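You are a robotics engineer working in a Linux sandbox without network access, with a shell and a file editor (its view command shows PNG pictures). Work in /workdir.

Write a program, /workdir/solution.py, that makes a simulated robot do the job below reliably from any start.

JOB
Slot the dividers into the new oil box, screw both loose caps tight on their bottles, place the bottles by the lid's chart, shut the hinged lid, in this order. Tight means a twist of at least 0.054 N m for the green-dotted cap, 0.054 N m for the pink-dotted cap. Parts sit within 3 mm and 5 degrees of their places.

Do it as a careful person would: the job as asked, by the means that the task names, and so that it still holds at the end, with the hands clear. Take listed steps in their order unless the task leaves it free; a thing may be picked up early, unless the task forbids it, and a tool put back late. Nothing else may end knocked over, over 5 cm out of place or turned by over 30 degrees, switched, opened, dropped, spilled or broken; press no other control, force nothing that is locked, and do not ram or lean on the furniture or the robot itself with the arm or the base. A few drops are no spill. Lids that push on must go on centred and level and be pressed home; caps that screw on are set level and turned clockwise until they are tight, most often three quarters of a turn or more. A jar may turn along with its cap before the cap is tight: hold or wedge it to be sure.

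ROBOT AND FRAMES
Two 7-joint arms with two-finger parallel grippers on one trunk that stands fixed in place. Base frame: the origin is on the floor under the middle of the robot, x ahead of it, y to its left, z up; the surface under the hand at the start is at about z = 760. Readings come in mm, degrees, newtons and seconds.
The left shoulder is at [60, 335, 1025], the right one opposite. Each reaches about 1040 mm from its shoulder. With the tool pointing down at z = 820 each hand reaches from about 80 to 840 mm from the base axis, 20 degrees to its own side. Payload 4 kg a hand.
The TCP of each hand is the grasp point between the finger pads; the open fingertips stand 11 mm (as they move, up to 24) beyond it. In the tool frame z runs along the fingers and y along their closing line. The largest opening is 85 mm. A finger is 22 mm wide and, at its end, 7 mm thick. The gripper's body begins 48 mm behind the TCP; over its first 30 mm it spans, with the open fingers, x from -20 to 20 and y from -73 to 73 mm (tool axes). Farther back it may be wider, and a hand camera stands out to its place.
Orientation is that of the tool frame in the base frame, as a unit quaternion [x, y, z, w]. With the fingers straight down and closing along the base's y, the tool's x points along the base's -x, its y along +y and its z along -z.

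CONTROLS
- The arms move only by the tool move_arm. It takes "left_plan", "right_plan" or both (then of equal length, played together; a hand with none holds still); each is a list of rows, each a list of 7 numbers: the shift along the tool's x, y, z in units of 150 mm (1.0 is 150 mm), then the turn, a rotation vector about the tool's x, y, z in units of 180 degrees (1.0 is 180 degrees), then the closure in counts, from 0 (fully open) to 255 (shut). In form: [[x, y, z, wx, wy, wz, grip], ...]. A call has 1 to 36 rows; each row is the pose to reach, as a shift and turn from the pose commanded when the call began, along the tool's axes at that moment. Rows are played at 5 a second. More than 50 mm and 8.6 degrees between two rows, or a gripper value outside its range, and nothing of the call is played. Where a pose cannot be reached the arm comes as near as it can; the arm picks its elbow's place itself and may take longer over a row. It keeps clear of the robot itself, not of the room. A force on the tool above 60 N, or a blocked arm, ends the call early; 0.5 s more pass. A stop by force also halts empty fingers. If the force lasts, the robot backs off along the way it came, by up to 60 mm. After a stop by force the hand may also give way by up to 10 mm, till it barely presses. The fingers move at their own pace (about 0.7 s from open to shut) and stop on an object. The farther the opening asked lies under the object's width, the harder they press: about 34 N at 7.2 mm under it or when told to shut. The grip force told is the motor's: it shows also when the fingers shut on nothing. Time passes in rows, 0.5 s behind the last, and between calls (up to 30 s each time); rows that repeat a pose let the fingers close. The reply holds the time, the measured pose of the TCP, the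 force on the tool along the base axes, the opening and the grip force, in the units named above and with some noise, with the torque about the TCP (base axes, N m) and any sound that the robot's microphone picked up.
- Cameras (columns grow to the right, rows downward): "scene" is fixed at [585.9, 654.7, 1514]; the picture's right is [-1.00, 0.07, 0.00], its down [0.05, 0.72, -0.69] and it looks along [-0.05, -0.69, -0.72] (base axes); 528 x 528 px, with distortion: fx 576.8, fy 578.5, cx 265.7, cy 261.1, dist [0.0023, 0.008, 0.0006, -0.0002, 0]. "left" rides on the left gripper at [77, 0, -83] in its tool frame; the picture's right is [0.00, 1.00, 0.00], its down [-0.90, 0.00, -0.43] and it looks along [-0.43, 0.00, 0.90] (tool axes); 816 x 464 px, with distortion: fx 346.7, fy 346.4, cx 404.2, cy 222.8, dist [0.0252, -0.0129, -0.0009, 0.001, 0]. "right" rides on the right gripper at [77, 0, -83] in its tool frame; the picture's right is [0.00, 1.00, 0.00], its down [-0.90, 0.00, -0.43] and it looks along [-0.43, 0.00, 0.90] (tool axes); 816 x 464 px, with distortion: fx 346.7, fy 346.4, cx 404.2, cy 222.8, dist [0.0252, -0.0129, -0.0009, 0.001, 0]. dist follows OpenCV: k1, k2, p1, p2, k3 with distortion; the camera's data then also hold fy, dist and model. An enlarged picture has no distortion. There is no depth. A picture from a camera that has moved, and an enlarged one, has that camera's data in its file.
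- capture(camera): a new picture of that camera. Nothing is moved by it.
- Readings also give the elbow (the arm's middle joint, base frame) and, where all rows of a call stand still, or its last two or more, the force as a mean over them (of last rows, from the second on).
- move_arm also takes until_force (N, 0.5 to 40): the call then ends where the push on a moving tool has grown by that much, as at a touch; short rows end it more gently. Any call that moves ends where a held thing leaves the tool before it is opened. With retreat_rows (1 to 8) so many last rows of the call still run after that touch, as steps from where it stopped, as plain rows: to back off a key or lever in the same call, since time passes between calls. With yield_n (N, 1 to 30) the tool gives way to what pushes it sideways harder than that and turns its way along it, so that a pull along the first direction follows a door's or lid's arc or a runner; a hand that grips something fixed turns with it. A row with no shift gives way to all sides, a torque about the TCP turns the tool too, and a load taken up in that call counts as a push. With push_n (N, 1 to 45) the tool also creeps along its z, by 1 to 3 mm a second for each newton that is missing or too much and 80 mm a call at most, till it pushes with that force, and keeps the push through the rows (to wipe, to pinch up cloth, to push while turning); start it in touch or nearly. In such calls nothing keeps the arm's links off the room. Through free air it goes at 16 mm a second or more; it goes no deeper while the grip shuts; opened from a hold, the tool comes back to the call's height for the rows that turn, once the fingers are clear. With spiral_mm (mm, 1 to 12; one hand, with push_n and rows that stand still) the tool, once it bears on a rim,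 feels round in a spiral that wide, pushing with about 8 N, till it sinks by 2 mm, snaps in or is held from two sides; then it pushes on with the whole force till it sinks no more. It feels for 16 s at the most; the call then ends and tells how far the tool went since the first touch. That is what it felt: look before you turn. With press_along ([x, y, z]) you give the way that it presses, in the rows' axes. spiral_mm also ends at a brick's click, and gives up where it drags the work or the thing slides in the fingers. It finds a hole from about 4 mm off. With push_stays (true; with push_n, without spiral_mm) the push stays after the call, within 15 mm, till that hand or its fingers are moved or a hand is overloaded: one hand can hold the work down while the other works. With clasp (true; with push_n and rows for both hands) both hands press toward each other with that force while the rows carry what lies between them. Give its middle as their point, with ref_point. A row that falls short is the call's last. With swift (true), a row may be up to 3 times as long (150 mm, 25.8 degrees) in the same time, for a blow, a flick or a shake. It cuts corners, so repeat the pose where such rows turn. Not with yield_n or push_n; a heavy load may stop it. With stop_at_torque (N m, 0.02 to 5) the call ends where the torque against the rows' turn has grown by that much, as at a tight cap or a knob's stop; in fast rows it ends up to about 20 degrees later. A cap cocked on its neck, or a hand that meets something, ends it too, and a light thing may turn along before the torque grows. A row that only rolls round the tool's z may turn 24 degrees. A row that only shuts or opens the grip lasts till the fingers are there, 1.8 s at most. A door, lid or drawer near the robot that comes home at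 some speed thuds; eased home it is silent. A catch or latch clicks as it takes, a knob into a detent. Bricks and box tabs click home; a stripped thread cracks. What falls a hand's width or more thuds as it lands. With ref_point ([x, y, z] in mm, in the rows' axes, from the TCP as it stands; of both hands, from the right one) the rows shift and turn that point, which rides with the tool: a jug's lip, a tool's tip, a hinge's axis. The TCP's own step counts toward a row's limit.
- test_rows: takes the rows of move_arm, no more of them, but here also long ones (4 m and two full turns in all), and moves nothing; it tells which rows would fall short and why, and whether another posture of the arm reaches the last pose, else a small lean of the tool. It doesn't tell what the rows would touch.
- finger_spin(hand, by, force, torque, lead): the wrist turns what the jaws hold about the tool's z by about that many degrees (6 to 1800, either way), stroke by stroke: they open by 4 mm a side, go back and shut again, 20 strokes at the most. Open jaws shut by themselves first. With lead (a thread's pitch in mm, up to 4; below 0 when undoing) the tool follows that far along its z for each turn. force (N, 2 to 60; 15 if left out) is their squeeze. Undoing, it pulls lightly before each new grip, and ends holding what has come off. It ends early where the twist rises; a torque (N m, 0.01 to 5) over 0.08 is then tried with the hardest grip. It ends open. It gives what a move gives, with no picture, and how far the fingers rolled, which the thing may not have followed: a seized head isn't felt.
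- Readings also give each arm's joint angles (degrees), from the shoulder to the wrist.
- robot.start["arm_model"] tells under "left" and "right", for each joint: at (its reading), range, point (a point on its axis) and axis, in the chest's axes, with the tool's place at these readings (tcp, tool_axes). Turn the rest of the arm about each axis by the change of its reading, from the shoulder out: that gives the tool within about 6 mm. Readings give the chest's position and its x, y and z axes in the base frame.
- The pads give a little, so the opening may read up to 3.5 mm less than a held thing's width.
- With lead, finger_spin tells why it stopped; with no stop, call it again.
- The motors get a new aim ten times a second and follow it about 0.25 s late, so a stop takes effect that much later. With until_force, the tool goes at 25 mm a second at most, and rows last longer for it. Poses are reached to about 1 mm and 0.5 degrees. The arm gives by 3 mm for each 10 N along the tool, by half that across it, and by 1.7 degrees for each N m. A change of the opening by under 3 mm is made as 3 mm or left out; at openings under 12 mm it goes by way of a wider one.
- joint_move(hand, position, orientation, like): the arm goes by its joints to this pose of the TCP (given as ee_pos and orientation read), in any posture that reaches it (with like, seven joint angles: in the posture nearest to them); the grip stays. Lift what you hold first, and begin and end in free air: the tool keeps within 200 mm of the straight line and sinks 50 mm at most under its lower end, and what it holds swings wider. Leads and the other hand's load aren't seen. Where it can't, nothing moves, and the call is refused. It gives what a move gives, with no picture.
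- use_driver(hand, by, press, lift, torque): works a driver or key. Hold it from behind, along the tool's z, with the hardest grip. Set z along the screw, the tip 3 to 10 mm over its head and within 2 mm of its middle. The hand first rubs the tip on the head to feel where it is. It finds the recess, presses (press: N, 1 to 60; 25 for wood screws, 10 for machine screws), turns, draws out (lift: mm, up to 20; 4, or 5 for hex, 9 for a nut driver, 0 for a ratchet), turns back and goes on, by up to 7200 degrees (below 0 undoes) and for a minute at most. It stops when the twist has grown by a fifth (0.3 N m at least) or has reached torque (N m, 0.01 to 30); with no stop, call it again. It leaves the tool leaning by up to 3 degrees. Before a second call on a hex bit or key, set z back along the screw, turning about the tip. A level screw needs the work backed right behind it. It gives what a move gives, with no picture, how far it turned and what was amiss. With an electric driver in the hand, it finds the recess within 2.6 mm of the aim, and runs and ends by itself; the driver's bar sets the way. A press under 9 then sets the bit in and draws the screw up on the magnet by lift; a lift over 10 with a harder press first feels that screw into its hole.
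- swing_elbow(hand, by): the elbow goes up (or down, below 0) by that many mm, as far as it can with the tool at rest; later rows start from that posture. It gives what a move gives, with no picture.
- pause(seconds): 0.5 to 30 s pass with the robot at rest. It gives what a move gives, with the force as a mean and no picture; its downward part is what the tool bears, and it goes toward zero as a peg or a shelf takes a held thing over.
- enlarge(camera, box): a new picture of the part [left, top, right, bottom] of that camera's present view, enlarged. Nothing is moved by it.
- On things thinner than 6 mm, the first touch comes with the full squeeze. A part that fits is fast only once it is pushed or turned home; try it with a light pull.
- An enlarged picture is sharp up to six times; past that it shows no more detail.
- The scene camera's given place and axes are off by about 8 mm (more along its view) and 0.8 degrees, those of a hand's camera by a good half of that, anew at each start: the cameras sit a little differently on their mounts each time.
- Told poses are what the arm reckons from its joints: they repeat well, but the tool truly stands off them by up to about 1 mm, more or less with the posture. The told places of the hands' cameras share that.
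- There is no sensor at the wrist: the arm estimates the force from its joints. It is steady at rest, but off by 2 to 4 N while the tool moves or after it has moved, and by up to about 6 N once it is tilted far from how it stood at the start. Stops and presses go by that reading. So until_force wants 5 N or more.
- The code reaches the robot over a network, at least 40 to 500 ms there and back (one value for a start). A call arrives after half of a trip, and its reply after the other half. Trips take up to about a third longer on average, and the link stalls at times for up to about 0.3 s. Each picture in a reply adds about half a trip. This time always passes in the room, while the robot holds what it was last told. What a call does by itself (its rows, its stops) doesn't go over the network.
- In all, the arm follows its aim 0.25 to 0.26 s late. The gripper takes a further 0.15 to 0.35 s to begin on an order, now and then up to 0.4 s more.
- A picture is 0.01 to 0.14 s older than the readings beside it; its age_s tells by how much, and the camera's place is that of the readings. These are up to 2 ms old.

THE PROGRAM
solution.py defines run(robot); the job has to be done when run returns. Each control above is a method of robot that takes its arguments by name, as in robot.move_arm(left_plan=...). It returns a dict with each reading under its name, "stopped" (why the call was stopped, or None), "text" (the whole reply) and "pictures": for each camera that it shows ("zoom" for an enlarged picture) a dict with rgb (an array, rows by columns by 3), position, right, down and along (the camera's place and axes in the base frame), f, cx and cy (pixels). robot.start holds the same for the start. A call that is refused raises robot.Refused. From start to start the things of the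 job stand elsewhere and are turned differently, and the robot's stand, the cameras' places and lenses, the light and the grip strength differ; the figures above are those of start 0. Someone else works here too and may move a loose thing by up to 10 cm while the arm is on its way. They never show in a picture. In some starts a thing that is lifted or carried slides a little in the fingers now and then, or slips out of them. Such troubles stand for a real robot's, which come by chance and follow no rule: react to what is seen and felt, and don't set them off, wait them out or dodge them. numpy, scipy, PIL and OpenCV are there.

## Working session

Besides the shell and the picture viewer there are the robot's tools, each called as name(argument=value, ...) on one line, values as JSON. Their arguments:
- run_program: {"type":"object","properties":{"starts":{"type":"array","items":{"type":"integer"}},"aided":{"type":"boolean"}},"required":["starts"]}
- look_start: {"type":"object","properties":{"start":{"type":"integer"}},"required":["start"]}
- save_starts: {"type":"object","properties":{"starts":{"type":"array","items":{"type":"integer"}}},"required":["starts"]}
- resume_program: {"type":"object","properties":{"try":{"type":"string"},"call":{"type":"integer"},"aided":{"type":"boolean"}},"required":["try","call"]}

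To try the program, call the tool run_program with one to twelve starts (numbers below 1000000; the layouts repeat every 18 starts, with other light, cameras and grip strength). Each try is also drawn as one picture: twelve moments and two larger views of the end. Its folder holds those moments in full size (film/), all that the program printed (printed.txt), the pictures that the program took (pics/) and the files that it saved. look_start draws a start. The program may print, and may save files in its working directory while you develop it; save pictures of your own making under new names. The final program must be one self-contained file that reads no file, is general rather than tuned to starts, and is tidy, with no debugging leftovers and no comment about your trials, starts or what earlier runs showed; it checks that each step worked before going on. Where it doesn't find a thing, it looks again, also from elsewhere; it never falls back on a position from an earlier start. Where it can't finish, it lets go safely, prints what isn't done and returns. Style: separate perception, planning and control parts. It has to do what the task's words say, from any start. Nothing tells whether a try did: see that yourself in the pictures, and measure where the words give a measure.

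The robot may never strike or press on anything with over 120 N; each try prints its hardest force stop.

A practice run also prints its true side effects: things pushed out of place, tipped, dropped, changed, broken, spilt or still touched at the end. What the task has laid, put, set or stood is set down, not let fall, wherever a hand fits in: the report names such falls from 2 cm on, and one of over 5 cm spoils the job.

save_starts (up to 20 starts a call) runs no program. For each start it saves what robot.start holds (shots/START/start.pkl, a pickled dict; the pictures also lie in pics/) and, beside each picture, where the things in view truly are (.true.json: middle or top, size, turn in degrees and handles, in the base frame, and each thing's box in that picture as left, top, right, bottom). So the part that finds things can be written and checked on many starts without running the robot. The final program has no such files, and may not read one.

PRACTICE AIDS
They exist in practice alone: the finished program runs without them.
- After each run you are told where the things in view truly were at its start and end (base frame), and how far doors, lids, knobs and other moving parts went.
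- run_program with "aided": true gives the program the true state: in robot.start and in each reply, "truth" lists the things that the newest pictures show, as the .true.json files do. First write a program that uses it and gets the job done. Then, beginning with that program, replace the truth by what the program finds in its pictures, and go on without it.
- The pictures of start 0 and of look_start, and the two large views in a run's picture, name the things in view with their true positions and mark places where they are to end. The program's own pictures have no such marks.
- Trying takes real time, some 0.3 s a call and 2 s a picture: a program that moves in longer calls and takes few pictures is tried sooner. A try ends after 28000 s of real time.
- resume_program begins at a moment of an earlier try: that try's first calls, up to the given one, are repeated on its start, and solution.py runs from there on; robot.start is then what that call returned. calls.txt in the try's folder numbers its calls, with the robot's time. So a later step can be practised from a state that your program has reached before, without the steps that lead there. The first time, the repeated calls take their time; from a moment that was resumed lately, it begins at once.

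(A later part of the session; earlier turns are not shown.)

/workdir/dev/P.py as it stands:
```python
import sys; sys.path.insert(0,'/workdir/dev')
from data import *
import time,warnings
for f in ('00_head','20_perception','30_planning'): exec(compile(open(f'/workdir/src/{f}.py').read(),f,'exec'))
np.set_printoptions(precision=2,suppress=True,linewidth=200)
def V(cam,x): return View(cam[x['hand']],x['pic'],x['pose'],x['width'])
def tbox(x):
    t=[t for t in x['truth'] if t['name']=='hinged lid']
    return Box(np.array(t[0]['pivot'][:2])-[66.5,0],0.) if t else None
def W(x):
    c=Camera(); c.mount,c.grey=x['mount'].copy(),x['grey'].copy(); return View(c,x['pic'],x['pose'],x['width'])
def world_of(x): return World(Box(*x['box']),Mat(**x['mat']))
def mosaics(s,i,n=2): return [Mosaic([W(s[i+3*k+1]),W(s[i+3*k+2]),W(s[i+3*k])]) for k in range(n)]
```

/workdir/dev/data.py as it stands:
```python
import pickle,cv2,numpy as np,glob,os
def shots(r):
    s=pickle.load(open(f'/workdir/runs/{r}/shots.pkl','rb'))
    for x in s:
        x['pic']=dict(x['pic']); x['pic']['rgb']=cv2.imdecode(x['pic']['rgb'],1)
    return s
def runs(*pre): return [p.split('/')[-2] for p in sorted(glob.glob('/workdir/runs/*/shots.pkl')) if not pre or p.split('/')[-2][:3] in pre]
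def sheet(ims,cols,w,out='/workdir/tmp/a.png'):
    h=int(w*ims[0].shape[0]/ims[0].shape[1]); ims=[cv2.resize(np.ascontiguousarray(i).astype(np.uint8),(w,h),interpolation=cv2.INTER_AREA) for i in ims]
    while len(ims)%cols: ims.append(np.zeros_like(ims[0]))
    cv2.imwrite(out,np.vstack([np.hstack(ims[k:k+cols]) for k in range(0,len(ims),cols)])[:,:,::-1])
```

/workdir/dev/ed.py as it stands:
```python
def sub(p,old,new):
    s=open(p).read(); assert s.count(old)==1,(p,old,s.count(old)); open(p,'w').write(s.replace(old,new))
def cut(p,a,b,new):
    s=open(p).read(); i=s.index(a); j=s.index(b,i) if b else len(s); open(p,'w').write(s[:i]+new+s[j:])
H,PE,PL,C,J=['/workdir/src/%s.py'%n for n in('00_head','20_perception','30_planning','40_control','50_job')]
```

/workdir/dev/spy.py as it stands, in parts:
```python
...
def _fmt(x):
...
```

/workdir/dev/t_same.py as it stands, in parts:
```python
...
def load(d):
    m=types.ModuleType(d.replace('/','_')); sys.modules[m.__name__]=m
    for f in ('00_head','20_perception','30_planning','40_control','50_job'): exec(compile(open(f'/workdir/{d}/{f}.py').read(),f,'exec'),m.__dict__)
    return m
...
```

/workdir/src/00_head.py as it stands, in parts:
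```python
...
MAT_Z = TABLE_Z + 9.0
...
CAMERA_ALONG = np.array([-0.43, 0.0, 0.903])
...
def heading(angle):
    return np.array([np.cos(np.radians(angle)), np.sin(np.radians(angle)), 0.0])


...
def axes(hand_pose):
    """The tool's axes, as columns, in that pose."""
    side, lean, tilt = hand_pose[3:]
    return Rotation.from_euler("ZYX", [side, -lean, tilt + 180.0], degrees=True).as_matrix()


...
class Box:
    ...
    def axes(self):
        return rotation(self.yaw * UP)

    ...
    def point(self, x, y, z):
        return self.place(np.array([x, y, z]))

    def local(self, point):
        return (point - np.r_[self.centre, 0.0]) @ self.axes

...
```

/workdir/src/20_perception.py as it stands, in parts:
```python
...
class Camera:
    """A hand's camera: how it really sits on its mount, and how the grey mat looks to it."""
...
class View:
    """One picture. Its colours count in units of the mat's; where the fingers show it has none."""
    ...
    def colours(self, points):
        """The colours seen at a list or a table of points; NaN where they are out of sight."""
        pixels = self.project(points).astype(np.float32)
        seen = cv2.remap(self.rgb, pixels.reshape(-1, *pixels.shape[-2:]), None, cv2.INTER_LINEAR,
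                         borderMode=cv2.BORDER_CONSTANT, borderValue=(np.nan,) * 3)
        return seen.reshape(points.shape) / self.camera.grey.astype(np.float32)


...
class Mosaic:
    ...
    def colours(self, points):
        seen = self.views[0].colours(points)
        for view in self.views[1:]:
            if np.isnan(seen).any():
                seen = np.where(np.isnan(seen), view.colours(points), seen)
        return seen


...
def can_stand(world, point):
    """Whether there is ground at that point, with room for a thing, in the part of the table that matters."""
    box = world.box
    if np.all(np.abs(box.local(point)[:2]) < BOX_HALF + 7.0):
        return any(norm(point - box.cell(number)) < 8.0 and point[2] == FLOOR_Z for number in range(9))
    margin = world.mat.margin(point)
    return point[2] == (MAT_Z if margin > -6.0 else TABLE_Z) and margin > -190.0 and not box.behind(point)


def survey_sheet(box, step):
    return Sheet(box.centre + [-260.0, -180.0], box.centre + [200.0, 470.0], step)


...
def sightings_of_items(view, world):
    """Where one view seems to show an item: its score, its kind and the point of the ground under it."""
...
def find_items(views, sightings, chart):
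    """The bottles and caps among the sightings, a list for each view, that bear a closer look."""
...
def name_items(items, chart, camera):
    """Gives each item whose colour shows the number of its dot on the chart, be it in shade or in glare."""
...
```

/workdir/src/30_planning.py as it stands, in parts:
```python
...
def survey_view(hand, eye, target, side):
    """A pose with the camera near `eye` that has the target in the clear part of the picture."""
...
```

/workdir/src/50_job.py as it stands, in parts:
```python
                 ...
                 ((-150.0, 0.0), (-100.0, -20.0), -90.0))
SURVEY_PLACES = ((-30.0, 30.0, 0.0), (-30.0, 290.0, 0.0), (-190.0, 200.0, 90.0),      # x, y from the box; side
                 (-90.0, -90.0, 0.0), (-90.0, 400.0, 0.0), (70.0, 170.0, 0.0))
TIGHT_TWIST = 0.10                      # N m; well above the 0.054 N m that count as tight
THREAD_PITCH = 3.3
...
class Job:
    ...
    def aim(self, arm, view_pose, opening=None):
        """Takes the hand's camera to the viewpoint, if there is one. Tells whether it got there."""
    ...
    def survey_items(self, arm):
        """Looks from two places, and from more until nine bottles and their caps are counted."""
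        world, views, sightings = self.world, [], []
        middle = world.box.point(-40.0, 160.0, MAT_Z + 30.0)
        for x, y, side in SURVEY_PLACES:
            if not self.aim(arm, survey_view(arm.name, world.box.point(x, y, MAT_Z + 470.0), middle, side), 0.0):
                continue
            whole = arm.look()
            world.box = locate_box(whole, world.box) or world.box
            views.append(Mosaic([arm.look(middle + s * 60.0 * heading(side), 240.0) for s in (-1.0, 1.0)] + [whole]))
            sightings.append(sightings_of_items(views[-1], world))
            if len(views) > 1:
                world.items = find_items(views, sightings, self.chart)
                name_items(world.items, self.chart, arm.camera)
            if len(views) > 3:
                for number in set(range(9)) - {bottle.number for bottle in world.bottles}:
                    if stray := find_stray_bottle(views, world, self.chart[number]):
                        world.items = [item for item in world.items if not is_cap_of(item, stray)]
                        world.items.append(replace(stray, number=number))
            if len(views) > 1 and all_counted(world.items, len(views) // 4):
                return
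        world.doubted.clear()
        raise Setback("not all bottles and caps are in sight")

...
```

```bash
cd /workdir/dev; cat > /tmp/cov.py <<'E'
from P import *
import json,sys
meta=json.load(open('/workdir/runs/040_start904/pics/1085_left.json'))
def view_at(p):
    R=axes(p); pic=dict(meta); pic['rgb']=np.ones((464,816,3),np.uint8)
    right=np.array([0,1.,0]); pic['right'],pic['along'],pic['down']=R@right,R@CAMERA_ALONG,R@np.cross(CAMERA_ALONG,right)
    c=Camera(); c.grey=np.ones(3); return View(c,pic,p,0.)
OLD=[((x,y),(-40,160),s) for x,y,s in((-30.0, 30.0, 0.0), (-30.0, 290.0, 0.0), (-190.0, 200.0, 90.0),(-90.0, -90.0, 0.0), (-90.0, 400.0, 0.0), (70.0, 170.0, 0.0))]
NEW=[((-20,180),(120,260),0.),((20,380),(120,260),0.),((-40,300),(40,400),90.)]
xs,ys=np.arange(-180,261,40),np.arange(-140,501,40)
def cover(box,places):
    n=np.zeros((len(xs),len(ys)),int); info=[]
    P=np.array([[box.point(x,y,MAT_Z+12) for y in ys] for x in xs])
    for e,t,s in places:
        p=survey_view('left',box.point(*e,MAT_Z+470),box.point(*t,MAT_Z+30),s)
        if p is None: info.append(None); continue
        info.append(np.r_[box.local(p[:3]),p[3:]].round().astype(int).tolist()); v=view_at(p)
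        n+=np.all([np.isfinite(v.colours(P+30*heading(a))).all(-1) for a in range(0,360,45)],axis=0)
    return n,info
cs=[(590,-20),(490,-70),(490,-20),(540,-20),(540,80),(640,30),(490,30),(590,80),(590,30),(490,130),(640,-20)]
for name,pl in(('old',OLD),('old+new',OLD+NEW)):
    r=[cover(Box(np.array(c,float),0.),pl) for c in cs]
    print(name,'least over layouts; y=',ys[::-1]); 
    m=np.min([a for a,_ in r],axis=0)
    for x,row in zip(xs[::-1],m[::-1]): print('%5d'%x,' '.join(map(str,row[::-1])))
for c,(a,i) in zip(cs,r): print(c,i[6:])
E
PYTHONPATH=.:$PYTHONPATH python /tmp/cov.py
```

```text
old least over layouts; y= [ 500  460  420  380  340  300  260  220  180  140  100   60   20  -20  -60 -100 -140]
  260 0 0 0 0 0 1 1 1 1 1 1 1 0 0 0 0 0
  220 0 0 0 0 0 1 1 1 1 1 1 1 0 0 0 0 0
  180 0 0 0 0 0 1 1 1 1 1 1 1 1 0 0 0 0
  140 0 0 0 0 0 1 1 1 1 1 1 1 1 0 0 0 0
  100 2 2 2 2 2 3 3 3 3 4 4 3 4 3 3 3 3
   60 4 4 4 4 4 5 5 6 6 6 6 6 5 5 5 5 5
   20 4 4 4 4 5 6 6 6 6 6 6 6 5 5 5 5 5
  -20 4 5 5 5 5 6 6 6 6 6 6 6 5 5 5 5 5
  -60 5 5 5 5 5 6 6 6 6 6 6 6 5 5 5 5 5
 -100 5 5 5 5 5 5 6 6 6 6 6 6 5 5 5 5 5
 -140 5 5 5 5 5 5 6 6 6 6 6 6 5 5 5 5 5
 -180 5 5 5 5 4 4 4 4 4 4 5 4 5 4 5 5 5
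old+new least over layouts; y= [ 500  460  420  380  340  300  260  220  180  140  100   60   20  -20  -60 -100 -140]
  260 2 3 3 3 3 4 4 4 3 3 3 3 2 2 2 2 2
  220 3 3 3 3 3 4 4 4 3 3 3 3 2 2 2 2 2
  180 3 3 3 3 3 4 4 4 3 3 3 3 3 2 2 2 2
  140 3 3 3 3 3 4 4 4 3 3 3 3 3 2 2 2 2
  100 5 5 5 5 5 6 6 6 5 6 6 5 6 5 5 5 5
   60 7 7 7 7 7 8 8 8 8 8 8 8 7 7 7 7 7
   20 7 7 7 7 8 9 8 8 8 8 8 8 7 7 7 7 7
  -20 7 8 8 7 7 8 7 7 7 7 8 8 7 7 7 7 7
  -60 7 7 7 7 7 7 6 7 7 7 7 8 6 7 7 7 7
 -100 7 7 6 6 6 6 7 6 6 6 7 7 6 6 6 6 7
 -140 6 6 6 6 6 6 7 6 6 6 6 6 6 6 6 6 6
 -180 6 6 6 6 5 5 5 4 4 4 5 4 5 4 6 6 6
(590, -20) [[-13, 175, 1130, 0, 27, 6], [19, 371, 1134, 0, 22, -8], [-33, 269, 1130, 90, 27, -5]]
(490, -70) [[11, 152, 1133, 0, 23, 7], [81, 363, 1143, 0, 11, -7], [-33, 269, 1130, 90, 27, -5]]
(490, -20) [[14, 159, 1133, 0, 23, 7], [50, 373, 1138, 0, 17, -8], [-33, 269, 1130, 90, 27, -5]]
(540, -20) [[15, 161, 1133, 0, 22, 7], [50, 373, 1138, 0, 17, -8], [-33, 269, 1130, 90, 27, -5]]
(540, 80) [[18, 176, 1134, 0, 22, 6], [18, 378, 1134, 0, 22, -8], [-33, 269, 1130, 90, 27, -5]]
(640, 30) [[-42, 187, 1128, 0, 32, 5], [-12, 369, 1131, 0, 27, -7], [-33, 269, 1130, 90, 27, -5]]
(490, 30) [[46, 156, 1138, 0, 17, 7], [49, 381, 1138, 0, 17, -8], [-33, 269, 1130, 90, 27, -5]]
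(590, 80) [[18, 177, 1134, 0, 22, 6], [-12, 369, 1131, 0, 27, -7], [-33, 269, 1130, 90, 27, -5]]
(590, 30) [[-12, 179, 1130, 0, 27, 6], [-12, 369, 1131, 0, 27, -7], [-33, 269, 1130, 90, 27, -5]]
(490, 130) [[50, 181, 1138, 0, 17, 6], [17, 382, 1134, 0, 22, -8], [3, 276, 1131, 90, 26, -3]]
(640, -20) [[-42, 187, 1128, 0, 32, 5], [-12, 369, 1131, 0, 27, -7], [-33, 269, 1130, 90, 27, -5]]
```

```bash
cd /workdir/dev; cat > /tmp/v.py <<'E'
from data import *
import glob
ims=[]
for s in (1,4,7,10,14,17):
    f=glob.glob(f'/workdir/shots/{s}/pics/*scene.png')[0]
    ims.append(cv2.imread(f)[:,:,::-1][40:420,:380])
sheet(ims,3,420)
E
PYTHONPATH=.:$PYTHONPATH python /tmp/v.py
```

```text
(no output)
```

View /workdir/tmp/a.png

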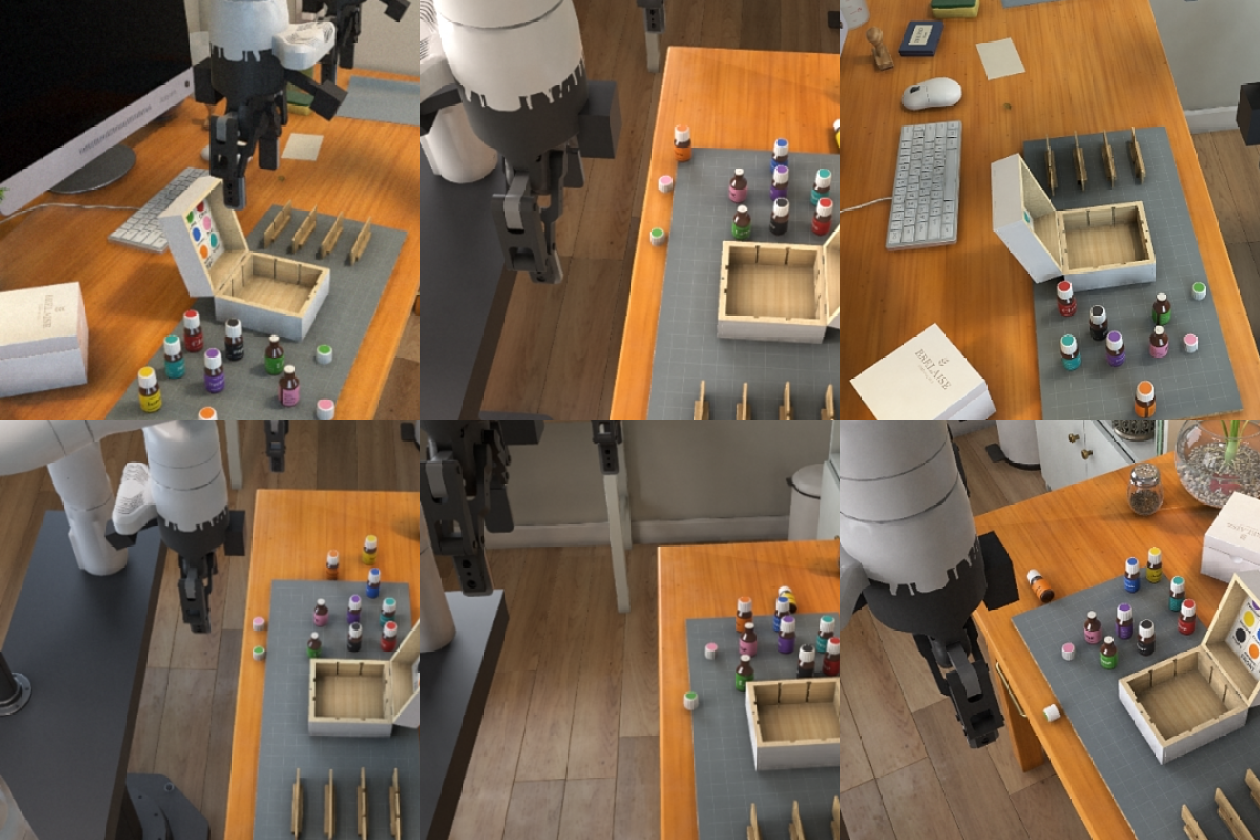

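```bash
cd /workdir; cp -r src old/src_040; cd dev; cat > /tmp/e.py <<'E'
from ed import *
cut(J,'SURVEY_PLACES = ','TIGHT_TWIST','''ITEM_VIEWS = (*((eye, (-40.0, 160.0), side) for eye, side in (
    ((-30.0, 30.0), 0.0), ((-30.0, 290.0), 0.0), ((-190.0, 200.0), 90.0),
    ((-90.0, -90.0), 0.0), ((-90.0, 400.0), 0.0), ((70.0, 170.0), 0.0))),)
''')
cut(J,'ITEM_VIEWS = ','TIGHT_TWIST','''MAT_VIEWS = (((-30.0, 30.0), (-40.0, 160.0), 0.0), ((-30.0, 290.0), (-40.0, 160.0), 0.0),
             ((-190.0, 200.0), (-40.0, 160.0), 90.0), ((-90.0, -90.0), (-40.0, 160.0), 0.0),
             ((-90.0, 400.0), (-40.0, 160.0), 0.0), ((70.0, 170.0), (-40.0, 160.0), 0.0))
DESK_VIEWS = (((-20.0, 130.0), (120.0, 260.0), 0.0), ((20.0, 380.0), (120.0, 260.0), 0.0),
              ((-40.0, 300.0), (40.0, 400.0), 90.0))
''')
sub(J,'''        middle = world.box.point(-40.0, 160.0, MAT_Z + 30.0)
        for x, y, side in SURVEY_PLACES:
            if not self.aim(arm, survey_view(arm.name, world.box.point(x, y, MAT_Z + 470.0), middle, side), 0.0):
''','''        for eye, target, side in MAT_VIEWS + DESK_VIEWS:
            middle = world.box.point(*target, MAT_Z + 30.0)
            if not self.aim(arm, survey_view(arm.name, world.box.point(*eye, MAT_Z + 470.0), middle, side), 0.0):
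''')
sub(PE,'box.centre + [200.0, 470.0]','box.centre + [250.0, 490.0]')
sub(PE,'margin > -190.0','margin > -210.0')
E
PYTHONPATH=.:$PYTHONPATH python /tmp/e.py
cat > exp_look.py <<'E'

_work=Job.work_at
def work_at(self,step):
    if step==self.get_ready: return _work(self,step)
    global all_counted
    _ac=all_counted; all_counted=lambda *a: False
    try: self.survey_items(self.left)
    except Setback as e: print(_fmt(self.world.items))
    all_counted=_ac
    pickle.dump(self.chart,open('chart.pkl','wb'))
    raise Unfinished
Job.work_at=work_at
E
cd ..; cat build.sh; tail -12 dev/spy.py; ./build.sh spy exp_look
```

```text
#!/bin/bash
# ./build.sh        final program;  ./build.sh spy [exp]   with logging
cd /workdir
cat src/00_head.py src/20_perception.py src/30_planning.py src/40_control.py src/50_job.py > solution.py
for f in "$@"; do cat dev/$f.py >> solution.py; done
python -m py_compile solution.py && wc -l solution.py
for _n in ('get_ready','slot_dividers','cap_bottles','place_bottles','shut_lid'): _tb(_n)
JOB=[]
_init=Job.__init__
def _new(self,robot): _init(self,robot); JOB.append(self)
Job.__init__=_new
_run=run
def run(robot):
    spy=Spy(robot); t=time.process_time()
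    try: (globals().get('experiment') or _run)(spy)
    except Exception: traceback.print_exc(file=sys.stdout)
    pickle.dump(spy.shots,open('shots.pkl','wb'))
    print(' '*3100); print('END t',spy.t,'cpu %.0f'%(time.process_time()-t))
2612 solution.py
```

run_program(starts=[904,7,17,1], aided=true)

```text
start 904: the program ran to its end; ended at 254 s after 112 calls; force stops 0; side effects: none; picture: runs/041_start904/film.png
truly, at the start (base frame, mm): long divider middle [610.0, -115.0, 785.0], turned -90.0 degrees; short divider middle [510.0, -115.0, 785.0], turned -90.0 degrees; long divider middle [560.0, -115.0, 785.0], turned -90.0 degrees; short divider middle [460.0, -115.0, 785.0], turned -90.0 degrees; patchouli oil bottle middle [550.0, 263.0, 799.0], turned -115.0 degrees; lime oil bottle middle [497.0, 190.0, 797.0], turned 24.0 degrees; clove oil bottle middle [610.0, 205.0, 799.0], turned -91.0 degrees; jasmine oil bottle middle [654.0, 397.0, 773.0], turned -168.0 degrees; chamomile oil bottle middle [550.0, 317.0, 799.0], turned -67.0 degrees; rose oil bottle middle [490.0, 259.0, 797.0], turned -80.0 degrees; pepper oil bottle middle [550.0, 201.0, 799.0], turned -93.0 degrees; mandarin oil bottle middle [402.0, 337.0, 799.0], turned -60.0 degrees; juniper oil bottle middle [610.0, 259.0, 799.0], turned -69.0 degrees; green-dotted cap middle [379.0, 178.0, 769.0], turned -62.0 degrees; pink-dotted cap middle [381.0, 279.0, 769.0], turned 157.0 degrees; hinged lid middle [653.0, 80.0, 868.0], turned to 108.0 degrees (shut 0.0, open 108.0)
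truly, at the end (base frame, mm): long divider middle [610.0, -115.0, 785.0], turned -90.0 degrees; short divider middle [510.0, -115.0, 785.0], turned -90.0 degrees; long divider middle [560.0, -115.0, 785.0], turned -90.0 degrees; short divider middle [460.0, -115.0, 785.0], turned -90.0 degrees; lime oil bottle middle [497.0, 190.0, 797.0], turned 24.0 degrees; jasmine oil bottle middle [654.0, 397.0, 773.0], turned -168.0 degrees; mandarin oil bottle middle [402.0, 337.0, 799.0], turned -60.0 degrees; juniper oil bottle middle [610.0, 259.0, 799.0], turned -69.0 degrees; green-dotted cap middle [379.0, 178.0, 769.0], turned -62.0 degrees; pink-dotted cap middle [381.0, 279.0, 769.0], turned 157.0 degrees; hinged lid middle [653.0, 80.0, 868.0], turned to 108.0 degrees (shut 0.0, open 108.0); shaker lid middle [714.0, 501.0, 830.0], turned -80.0 degrees; fish food shaker middle [714.0, 501.0, 797.0], turned -80.0 degrees; blank card middle [690.0, -470.0, 760.0], turned -79.0 degrees; taro plant middle [848.0, 486.0, 957.0], turned -90.0 degrees; dry leaf middle [680.0, -310.0, 762.0], turned -60.0 degrees
truly, parts that move: hinged lid turns from 0 (shut) to 108 (open) degrees: 108 at the start, 108 to 108 on the way, 108 at the end
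                                                                                                                                                                                                                                                                                                                                                                                                                                                                                                                                                                                                                                                                                                                                                                                                                                                                                                                                                                                                                                                                                                                                                                                                                                                                                                                                                                                                                                                                                                                                                                                                                                                                                                                                                                                                                                                                                                                                                                                                                                                                                                                                                                                                                                                                                                                                                                                                                                                                                                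                                                                               
END t 254.2 cpu 229

start 7: the program ran to its end; ended at 277 s after 112 calls; force stops 0; side effects: none; picture: runs/041_start7/film.png
truly, at the start (base frame, mm): long divider middle [660.0, -115.0, 785.0], turned -90.0 degrees; short divider middle [560.0, -115.0, 785.0], turned -90.0 degrees; long divider middle [610.0, -115.0, 785.0], turned -90.0 degrees; short divider middle [510.0, -115.0, 785.0], turned -90.0 degrees; patchouli oil bottle middle [600.0, 263.0, 799.0], turned -115.0 degrees; lime oil bottle middle [527.0, 208.0, 797.0], turned -26.0 degrees; clove oil bottle middle [657.0, 173.0, 799.0], turned -151.0 degrees; jasmine oil bottle middle [705.0, 404.0, 790.0], turned 16.0 degrees; chamomile oil bottle middle [613.0, 428.0, 790.0], turned 137.0 degrees; rose oil bottle middle [540.0, 259.0, 797.0], turned -80.0 degrees; pepper oil bottle middle [617.0, 220.0, 799.0], turned -93.0 degrees; mandarin oil bottle middle [572.0, 341.0, 799.0], turned -2.0 degrees; juniper oil bottle middle [660.0, 259.0, 799.0], turned -69.0 degrees; green-dotted cap middle [465.0, 175.0, 778.0], turned 100.0 degrees; pink-dotted cap middle [495.0, 258.0, 778.0], turned -172.0 degrees; hinged lid middle [703.0, 80.0, 868.0], turned to 108.0 degrees (shut 0.0, open 108.0)
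truly, at the end (base frame, mm): long divider middle [660.0, -115.0, 785.0], turned -90.0 degrees; short divider middle [560.0, -115.0, 785.0], turned -90.0 degrees; long divider middle [610.0, -115.0, 785.0], turned -90.0 degrees; short divider middle [510.0, -115.0, 785.0], turned -90.0 degrees; patchouli oil bottle middle [600.0, 263.0, 799.0], turned -115.0 degrees; lime oil bottle middle [527.0, 208.0, 797.0], turned -26.0 degrees; clove oil bottle middle [657.0, 173.0, 799.0], turned -151.0 degrees; jasmine oil bottle middle [705.0, 404.0, 790.0], turned 16.0 degrees; chamomile oil bottle middle [613.0, 428.0, 790.0], turned 137.0 degrees; rose oil bottle middle [540.0, 259.0, 797.0], turned -80.0 degrees; pepper oil bottle middle [617.0, 220.0, 799.0], turned -93.0 degrees; mandarin oil bottle middle [572.0, 341.0, 799.0], turned -2.0 degrees; juniper oil bottle middle [660.0, 259.0, 799.0], turned -69.0 degrees; pink-dotted cap middle [495.0, 258.0, 778.0], turned -172.0 degrees; hinged lid middle [703.0, 80.0, 868.0], turned to 108.0 degrees (shut 0.0, open 108.0); shaker lid middle [764.0, 501.0, 830.0], turned -80.0 degrees
truly, parts that move: hinged lid turns from 0 (shut) to 108 (open) degrees: 108 at the start, 108 to 108 on the way, 108 at the end
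                                                                                                                                                                                                                                                                                                                                                                                                                                                                                                                                                                                                                                                                                                                                                                                                                                                                                                                                                                                                                                                                                                                                                                                                                                                                                                                                                                                                                                                                                                                                                                                                                                                                                                                                                                                                                                                                                                                                                                                                                                                                                                                                                                                                                                                                                                                                                                                                                                                                                                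                                                                               
END t 277.1 cpu 268

start 17: the program ran to its end; ended at 269 s after 113 calls; force stops 0; side effects: none; picture: runs/041_start17/film.png
truly, at the start (base frame, mm): long divider middle [710.0, -215.0, 785.0], turned -90.0 degrees; short divider middle [610.0, -215.0, 785.0], turned -90.0 degrees; long divider middle [660.0, -215.0, 785.0], turned -90.0 degrees; short divider middle [560.0, -215.0, 785.0], turned -90.0 degrees; patchouli oil bottle middle [637.0, 145.0, 799.0], turned 110.0 degrees; lime oil bottle middle [590.0, 105.0, 797.0], turned -78.0 degrees; clove oil bottle middle [725.0, 107.0, 799.0], turned -100.0 degrees; jasmine oil bottle middle [735.0, 228.0, 799.0], turned 16.0 degrees; chamomile oil bottle middle [693.0, 225.0, 799.0], turned -84.0 degrees; rose oil bottle middle [590.0, 159.0, 797.0], turned -80.0 degrees; pepper oil bottle middle [650.0, 101.0, 799.0], turned -93.0 degrees; mandarin oil bottle middle [562.0, 298.0, 773.0], turned 2.0 degrees; juniper oil bottle middle [735.0, 156.0, 799.0], turned 83.0 degrees; green-dotted cap middle [477.0, 63.0, 770.0], turned -87.0 degrees; pink-dotted cap middle [544.0, 148.0, 778.0], turned -138.0 degrees; hinged lid middle [753.0, -20.0, 868.0], turned to 108.0 degrees (shut 0.0, open 108.0)
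truly, at the end (base frame, mm): short divider middle [610.0, -215.0, 785.0], turned -90.0 degrees; short divider middle [560.0, -215.0, 785.0], turned -90.0 degrees; patchouli oil bottle middle [637.0, 145.0, 799.0], turned 110.0 degrees; lime oil bottle middle [590.0, 105.0, 797.0], turned -78.0 degrees; clove oil bottle middle [725.0, 107.0, 799.0], turned -100.0 degrees; jasmine oil bottle middle [735.0, 228.0, 799.0], turned 16.0 degrees; chamomile oil bottle middle [693.0, 225.0, 799.0], turned -84.0 degrees; rose oil bottle middle [590.0, 159.0, 797.0], turned -80.0 degrees; pepper oil bottle middle [650.0, 101.0, 799.0], turned -93.0 degrees; mandarin oil bottle middle [562.0, 298.0, 773.0], turned 2.0 degrees; juniper oil bottle middle [735.0, 156.0, 799.0], turned 83.0 degrees; green-dotted cap middle [477.0, 63.0, 770.0], turned -87.0 degrees; pink-dotted cap middle [544.0, 148.0, 778.0], turned -138.0 degrees; hinged lid middle [753.0, -20.0, 868.0], turned to 108.0 degrees (shut 0.0, open 108.0); shaker lid middle [814.0, 401.0, 830.0], turned -80.0 degrees; fish food shaker middle [814.0, 401.0, 797.0], turned -80.0 degrees
truly, parts that move: hinged lid turns from 0 (shut) to 108 (open) degrees: 108 at the start, 108 to 108 on the way, 108 at the end
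                                                                                                                                                                                                                                                                                                                                                                                                                                                                                                                                                                                                                                                                                                                                                                                                                                                                                                                                                                                                                                                                                                                                                                                                                                                                                                                                                                                                                                                                                                                                                                                                                                                                                                                                                                                                                                                                                                                                                                                                                                                                                                                                                                                                                                                                                                                                                                                                                                                                                                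                                                                               
END t 269.1 cpu 101

start 1: the program ran to its end; ended at 237 s after 113 calls; force stops 0; side effects: none; picture: runs/041_start1/film.png
truly, at the start (base frame, mm): long divider middle [560.0, -265.0, 785.0], turned -90.0 degrees; short divider middle [460.0, -265.0, 785.0], turned -90.0 degrees; long divider middle [510.0, -265.0, 785.0], turned -90.0 degrees; short divider middle [410.0, -265.0, 785.0], turned -90.0 degrees; patchouli oil bottle middle [500.0, 113.0, 799.0], turned -115.0 degrees; lime oil bottle middle [440.0, 55.0, 797.0], turned -78.0 degrees; clove oil bottle middle [560.0, 55.0, 799.0], turned -91.0 degrees; jasmine oil bottle middle [560.0, 171.0, 799.0], turned -104.0 degrees; chamomile oil bottle middle [541.0, 252.0, 772.0], turned -177.0 degrees; rose oil bottle middle [402.0, 100.0, 797.0], turned -25.0 degrees; pepper oil bottle middle [500.0, 51.0, 799.0], turned -93.0 degrees; mandarin oil bottle middle [462.0, 203.0, 799.0], turned -41.0 degrees; juniper oil bottle middle [560.0, 109.0, 799.0], turned -69.0 degrees; green-dotted cap middle [384.0, 12.0, 778.0], turned -172.0 degrees; pink-dotted cap middle [352.0, 105.0, 778.0], turned -176.0 degrees; hinged lid middle [603.0, -70.0, 868.0], turned to 108.0 degrees (shut 0.0, open 108.0)
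truly, at the end (base frame, mm): long divider middle [560.0, -265.0, 785.0], turned -90.0 degrees; short divider middle [460.0, -265.0, 785.0], turned -90.0 degrees; long divider middle [510.0, -265.0, 785.0], turned -90.0 degrees; short divider middle [410.0, -265.0, 785.0], turned -90.0 degrees; patchouli oil bottle middle [500.0, 113.0, 799.0], turned -115.0 degrees; lime oil bottle middle [440.0, 55.0, 797.0], turned -78.0 degrees; clove oil bottle middle [560.0, 55.0, 799.0], turned -91.0 degrees; jasmine oil bottle middle [560.0, 171.0, 799.0], turned -104.0 degrees; chamomile oil bottle middle [541.0, 252.0, 772.0], turned -177.0 degrees; rose oil bottle middle [402.0, 100.0, 797.0], turned -25.0 degrees; pepper oil bottle middle [500.0, 51.0, 799.0], turned -93.0 degrees; mandarin oil bottle middle [462.0, 203.0, 799.0], turned -41.0 degrees; juniper oil bottle middle [560.0, 109.0, 799.0], turned -69.0 degrees; green-dotted cap middle [384.0, 12.0, 778.0], turned -172.0 degrees; pink-dotted cap middle [352.0, 105.0, 778.0], turned -176.0 degrees; hinged lid middle [603.0, -70.0, 868.0], turned to 108.0 degrees (shut 0.0, open 108.0)
truly, parts that move: hinged lid turns from 0 (shut) to 108 (open) degrees: 108 at the start, 108 to 108 on the way, 108 at the end
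                                                                                                                                                                                                                                                                                                                                                                                                                                                                                                                                                                                                                                                                                                                                                                                                                                                                                                                                                                                                                                                                                                                                                                                                                                                                                                                                                                                                                                                                                                                                                                                                                                                                                                                                                                                                                                                                                                                                                                                                                                                                                                                                                                                                                                                                                                                                                                                                                                                                                                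                                                                                
END t 237.1 cpu 54
```

```bash
cd /workdir; for d in runs/041*; do echo $d; grep -v "^ *$" $d/printed.txt | grep "^\[" | cut -c1-900; grep -c "find_stray" $d/printed.txt; done; grep "find_stray\|find_items" runs/041_start904/printed.txt | cut -c1-60,400-700 | tail -12; cd dev; cat > /tmp/v.py <<'E'
from P import *
ims=[]
for r in ('041_start904','041_start17'):
    s=shots(r); i=[k for k,x in enumerate(s) if x['tag']=='survey_items'][0]
    ims+= [s[i+3*k]['pic']['rgb'] for k in (6,7,8)]
sheet([ims[k] for k in (0,3,1,4,2,5)],2,640)
E
PYTHONPATH=.:$PYTHONPATH python /tmp/v.py
```

```text
runs/041_start1
[bottle#0[560.5, 109.2, 769.0] bottle#1[462.8, 202.7, 769.0] open#3[403.0, 100.1, 769.0] bottle#6[560.6, 55.3, 769.0] bottle#2[500.8, 51.4, 769.0] bottle#5[560.5, 171.0, 769.0] open#7[440.8, 55.1, 769.0] cap#7[385.1, 12.2, 769.0] bottle#8[500.7, 113.1, 769.0] cap#3[353.5, 105.0, 769.0] bottle#4[543.6, 222.2, 772.5] ax93 cap#None[731.8, -169.0, 770.5] ax-92]
0
runs/041_start17
[open#7[590.2, 105.1, 769.0] bottle#5[734.5, 228.0, 769.0] bottle#0[734.6, 156.3, 769.0] bottle#2[650.0, 101.3, 769.0] bottle#6[724.8, 107.4, 769.0] cap#None[652.3, 73.6, 786.0] INV cap#None[699.1, 210.3, 769.0] open#3[590.2, 159.0, 769.0] cap#7[745.7, 134.1, 769.0] bottle#8[636.9, 145.2, 769.0] cap#None[734.8, 80.2, 769.0] cap#None[747.1, 213.4, 769.0] cap#3[544.6, 147.9, 769.0] cap#None[468.8, 64.1, 770.5] ax-2 bottle#1[563.4, 267.2, 772.5] ax92 bottle#4[693.7, 225.4, 769.6]]
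3
runs/041_start7
[open#3[540.5, 257.5, 769.0] cap#None[565.7, 350.7, 769.0] open#7[527.4, 206.7, 769.0] bottle#4[613.5, 426.1, 760.0] bottle#6[657.1, 171.5, 769.0] cap#None[615.9, 217.5, 786.0] INV cap#None[712.2, 419.8, 760.0] cap#1[573.7, 325.3, 769.0] bottle#5[704.8, 402.2, 760.0] cap#None[612.0, 446.1, 760.0] cap#7[465.4, 173.8, 769.0] cap#3[495.7, 256.5, 769.0] open#1[752.8, 518.6, 760.0] cap#None[821.8, 2.4, 770.5] ax21 cap#None[831.1, -37.4, 770.5] ax92 bottle#0[661.6, 257.0, 769.2] bottle#8[599.9, 261.9, 769.1]]
11
runs/041_start904
[bottle#4[550.7, 316.8, 769.0] open#3[490.8, 258.9, 769.0] bottle#1[403.3, 336.7, 769.0] bottle#2[550.6, 201.2, 769.0] cap#7[380.0, 178.3, 760.0] open#7[497.7, 190.1, 769.0] cap#None[614.2, 176.3, 769.0] cap#None[548.3, 240.4, 769.0] cap#3[382.5, 278.8, 760.0] bottle#5[660.7, 367.4, 772.5] ax101 cap#None[781.0, -41.0, 770.5] ax-93 cap#None[780.9, -35.4, 770.5] ax90 bottle#0[612.3, 258.6, 769.1] bottle#8[550.6, 262.1, 769.2] bottle#6[612.0, 204.8, 769.2]]
9
=> find_items 11 3.5s
=> find_stray_bottle bottle#None[611.6, 259.2, 769.9] 17.1s
=> find_stray_bottle bottle#None[551.3, 262.8, 769.5] 17.3s
=> find_stray_bottle bottle#None[611.7, 204.6, 770.2] 17.5s
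=> find_items 15 10.1s
=> find_stray_bottle bottle#None[612.1, 258.6, 768.7] 19.8s
=> find_stray_bottle bottle#None[550.4, 262.0, 769.3] 21.2s
=> find_stray_bottle bottle#None[612.0, 204.8, 769.2] 18.9s
=> find_items 15 10.7s
=> find_stray_bottle bottle#None[612.3, 258.6, 769.1] 24.9s
=> find_stray_bottle bottle#None[550.6, 262.1, 769.2] 24.9s
=> find_stray_bottle bottle#None[612.0, 204.8, 769.2] 24.7s
```

View /workdir/tmp/a.png

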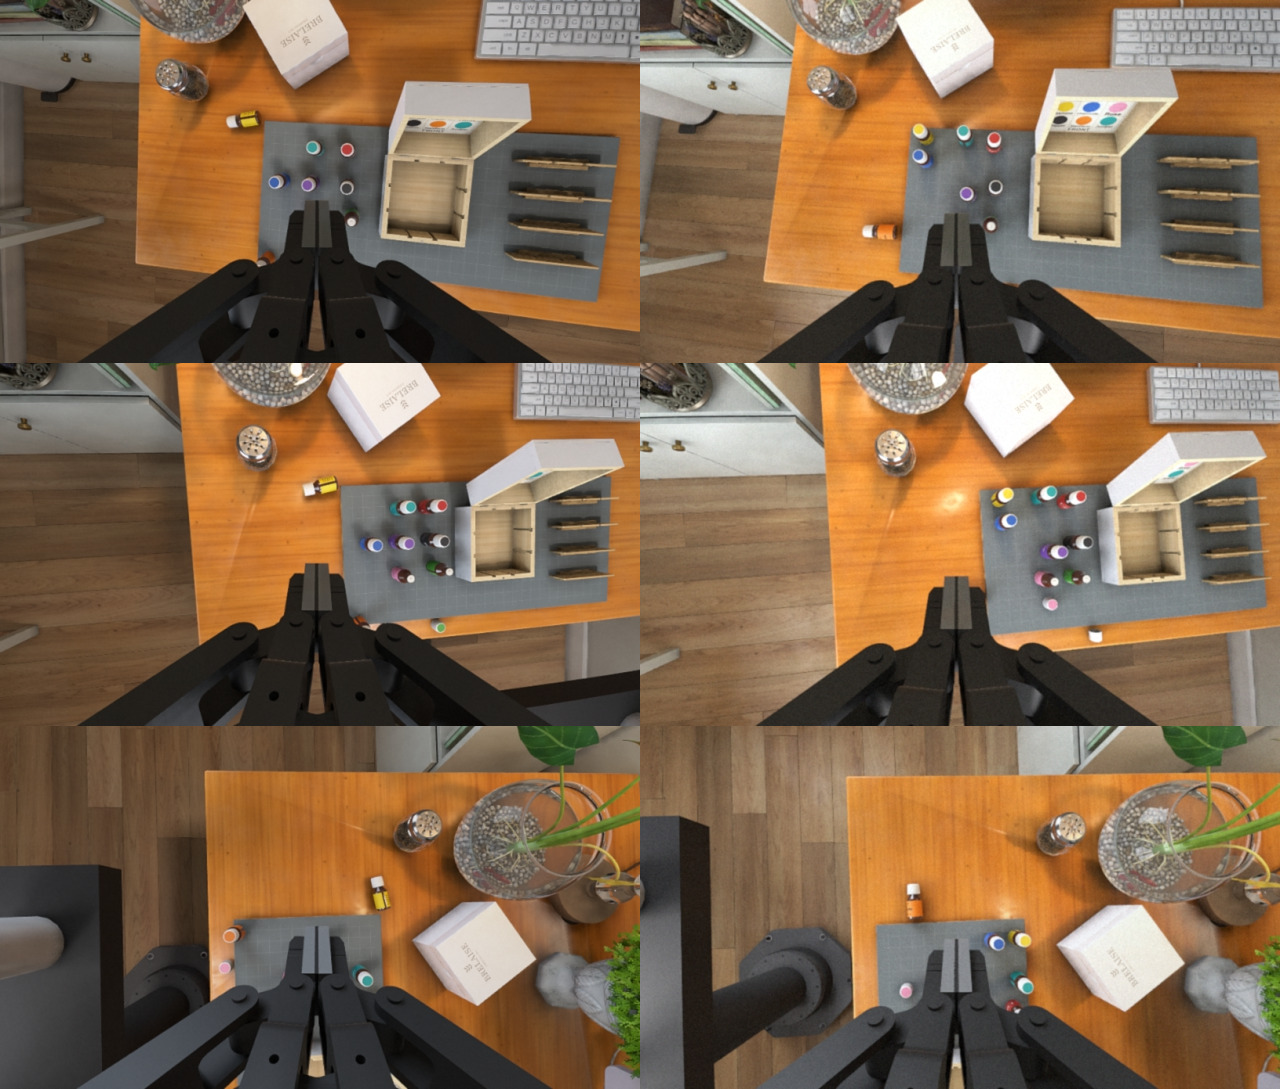

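```bash
cd /workdir/dev; cat > t_many.py <<'E'
from P import *
import sys
def fm(it,b): return '%s%s(%d,%d)%s'%(it.kind[0],'' if it.number is None else it.number,*b.local(it.base)[:2].round(),'' if it.upright else 'L' if it.lying else 'I')
def load(r):
    s=shots(r); i=[k for k,x in enumerate(s) if x['tag']=='survey_items'][0]
    return s,i,mosaics(s,i,9),world_of(s[i+3]),pickle.load(open(f'/workdir/runs/{r}/chart.pkl','rb'))
if __name__=='__main__':
  for r in runs('041'):
    s,i,vs,w,chart=load(r); si=[sightings_of_items(v,w) for v in vs]
    print(r,[w.box.local(v.position)[:2].round().tolist() for v in vs])
    for n in (2,3,4,5,6):
        it=find_items(vs[:n],si[:n],chart); name_items(it,chart,vs[0].camera)
        print(n,all_counted(it,n//4),' '.join(fm(x,w.box) for x in sorted(it,key=lambda x:(x.kind,x.number or 0))))
    it=find_items(vs[6:],si[6:],chart); print('far',' '.join(fm(x,w.box) for x in it))
E
python t_many.py
```

```text
041_start1 [[-27.0, 33.0], [49.0, 269.0], [-161.0, 177.0], [-88.0, -86.0], [32.0, 401.0], [73.0, 174.0], [16.0, 111.0], [143.0, 375.0], [-42.0, 302.0]]
2 True b0(70,179) b1(-28,272) b2(10,121) b4(53,292)L b5(70,241) b6(70,125) b8(10,183) c3(-137,175) c7(-106,82) o3(-87,170) o7(-50,125)
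3 True b0(70,179) b1(-28,272) b2(10,121) b4(53,292)L b5(70,240) b6(70,125) b8(10,182) c3(-137,175) c7(-106,82) o3(-88,169) o7(-50,125)
4 True b0(70,178) b1(-28,272) b2(10,121) b4(53,291)L b5(70,240) b6(70,125) b8(10,182) c3(-137,175) c7(-106,82) o3(-88,169) o7(-50,124)
5 True b0(70,179) b1(-28,272) b2(10,121) b4(53,292)L b5(70,240) b6(70,125) b8(10,183) c3(-137,175) c7(-106,82) o3(-88,170) o7(-50,125)
6 True b0(70,179) b1(-28,272) b2(10,121) b4(53,292)L b5(70,240) b6(70,125) b8(10,183) c3(-137,175) c7(-106,82) o3(-88,170) o7(-50,125)
far b(70,179) b(-28,272) b(70,125) b(10,121) b(70,241) b(10,183) b(53,292)L
041_start17 [[-26.0, 27.0], [-27.0, 289.0], [-190.0, 204.0], [-117.0, -64.0], [-47.0, 402.0], [36.0, 183.0], [-17.0, 128.0], [22.0, 379.0], [-38.0, 303.0]]
2 True b0(94,176) b1(-77,287)L b2(10,121) b4(52,245) b5(94,248) b6(85,127) b8(-3,165) c(-171,84)L c3(-96,167) o3(-50,179) o7(-50,125)
3 True b0(94,176) b1(-77,287)L b2(10,121) b4(52,245) b5(94,248) b6(84,127) b8(-3,165) c(-171,84)L c3(-96,168) o3(-50,179) o7(-50,125)
4 True b0(94,176) b1(-77,287)L b2(10,121) b4(52,245) b5(94,248) b6(84,127) b8(-3,165) c(-171,84)L c3(-96,168) o3(-50,179) o7(-50,125)
5 True b0(94,176) b1(-77,287)L b2(10,121) b4(52,245) b5(94,248) b6(85,127) b8(-3,165) c(-171,84)L c3(-96,168) o3(-50,179) o7(-50,125)
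6 True b0(94,176) b1(-77,287)L b2(10,121) b4(52,245) b5(94,248) b6(85,127) b8(-3,165) c(-171,84)L c3(-96,168) o3(-50,179) o7(-50,125)
far o(-50,125) b(53,245) b(85,127) b(95,176) b(10,121) b(94,248) b(-3,165) b(-76,287)L
041_start7 [[-31.0, 34.0], [10.0, 295.0], [-114.0, 187.0], [-92.0, -87.0], [-52.0, 415.0], [69.0, 175.0], [19.0, 124.0], [21.0, 383.0], [-44.0, 298.0]]
2 True b0(70,179) b1(-18,260) b2(27,140) b4(23,347) b5(114,323) b6(67,93) b8(10,183) c3(-95,177) c7(-125,95) o3(-50,178) o7(-63,128)
3 True b0(69,179) b1(-18,260) b2(27,140) b4(23,347) b5(114,323) b6(67,93) b8(10,183) c3(-95,178) c7(-125,95) o3(-50,178) o7(-63,128)
4 True b0(69,179) b1(-18,260) b2(27,140) b4(23,347) b5(114,323) b6(67,93) b8(10,183) c3(-95,177) c7(-125,95) o3(-50,178) o7(-63,128)
5 True b0(70,179) b1(-18,260) b2(27,140) b4(23,347) b5(114,324) b6(67,93) b8(10,183) c3(-95,177) c7(-125,95) o3(-50,178) o7(-63,128)
6 True b0(70,179) b1(-18,260) b2(27,140) b4(23,347) b5(114,324) b6(67,93) b8(10,183) c3(-95,177) c7(-125,95) o3(-50,178) o7(-63,128)
far b(70,179) b(-18,260) b(67,93) b(23,348) b(27,140) b(10,183) b(114,324) c(232,-76)L
041_start904 [[-31.0, 28.0], [52.0, 297.0], [-112.0, 186.0], [-91.0, -91.0], [-14.0, 432.0], [71.0, 172.0], [56.0, 108.0], [59.0, 390.0], [-41.0, 299.0]]
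2 True b0(69,178) b1(-138,256) b2(9,121) b4(9,236) b5(120,287)L b6(69,125) b8(9,182) c3(-159,198) c7(-161,98) o3(-50,178) o7(-43,110)
3 True b0(69,178) b1(-138,256) b2(10,121) b4(10,236) b5(120,287)L b6(69,125) b8(9,182) c3(-159,198) c7(-161,98) o3(-50,178) o7(-43,109)
4 True b0(69,178) b1(-138,256) b2(9,120) b4(9,236) b5(120,287)L b6(69,125) b8(9,182) c3(-159,198) c7(-161,98) o3(-50,178) o7(-43,109)
5 True b0(69,179) b1(-138,256) b2(9,121) b4(9,236) b5(120,287)L b6(69,125) b8(9,183) c3(-159,198) c7(-161,98) o3(-50,178) o7(-43,110)
6 True b0(69,179) b1(-138,256) b2(10,121) b4(9,236) b5(119,287)L b6(69,125) b8(10,183) c3(-158,198) c7(-161,98) o3(-50,178) o7(-43,110)
far b(69,179) b(10,237) b(10,121) b(70,125) b(10,183) o(-43,110) b(120,287)L c(240,-121)L c(240,-116)L
```

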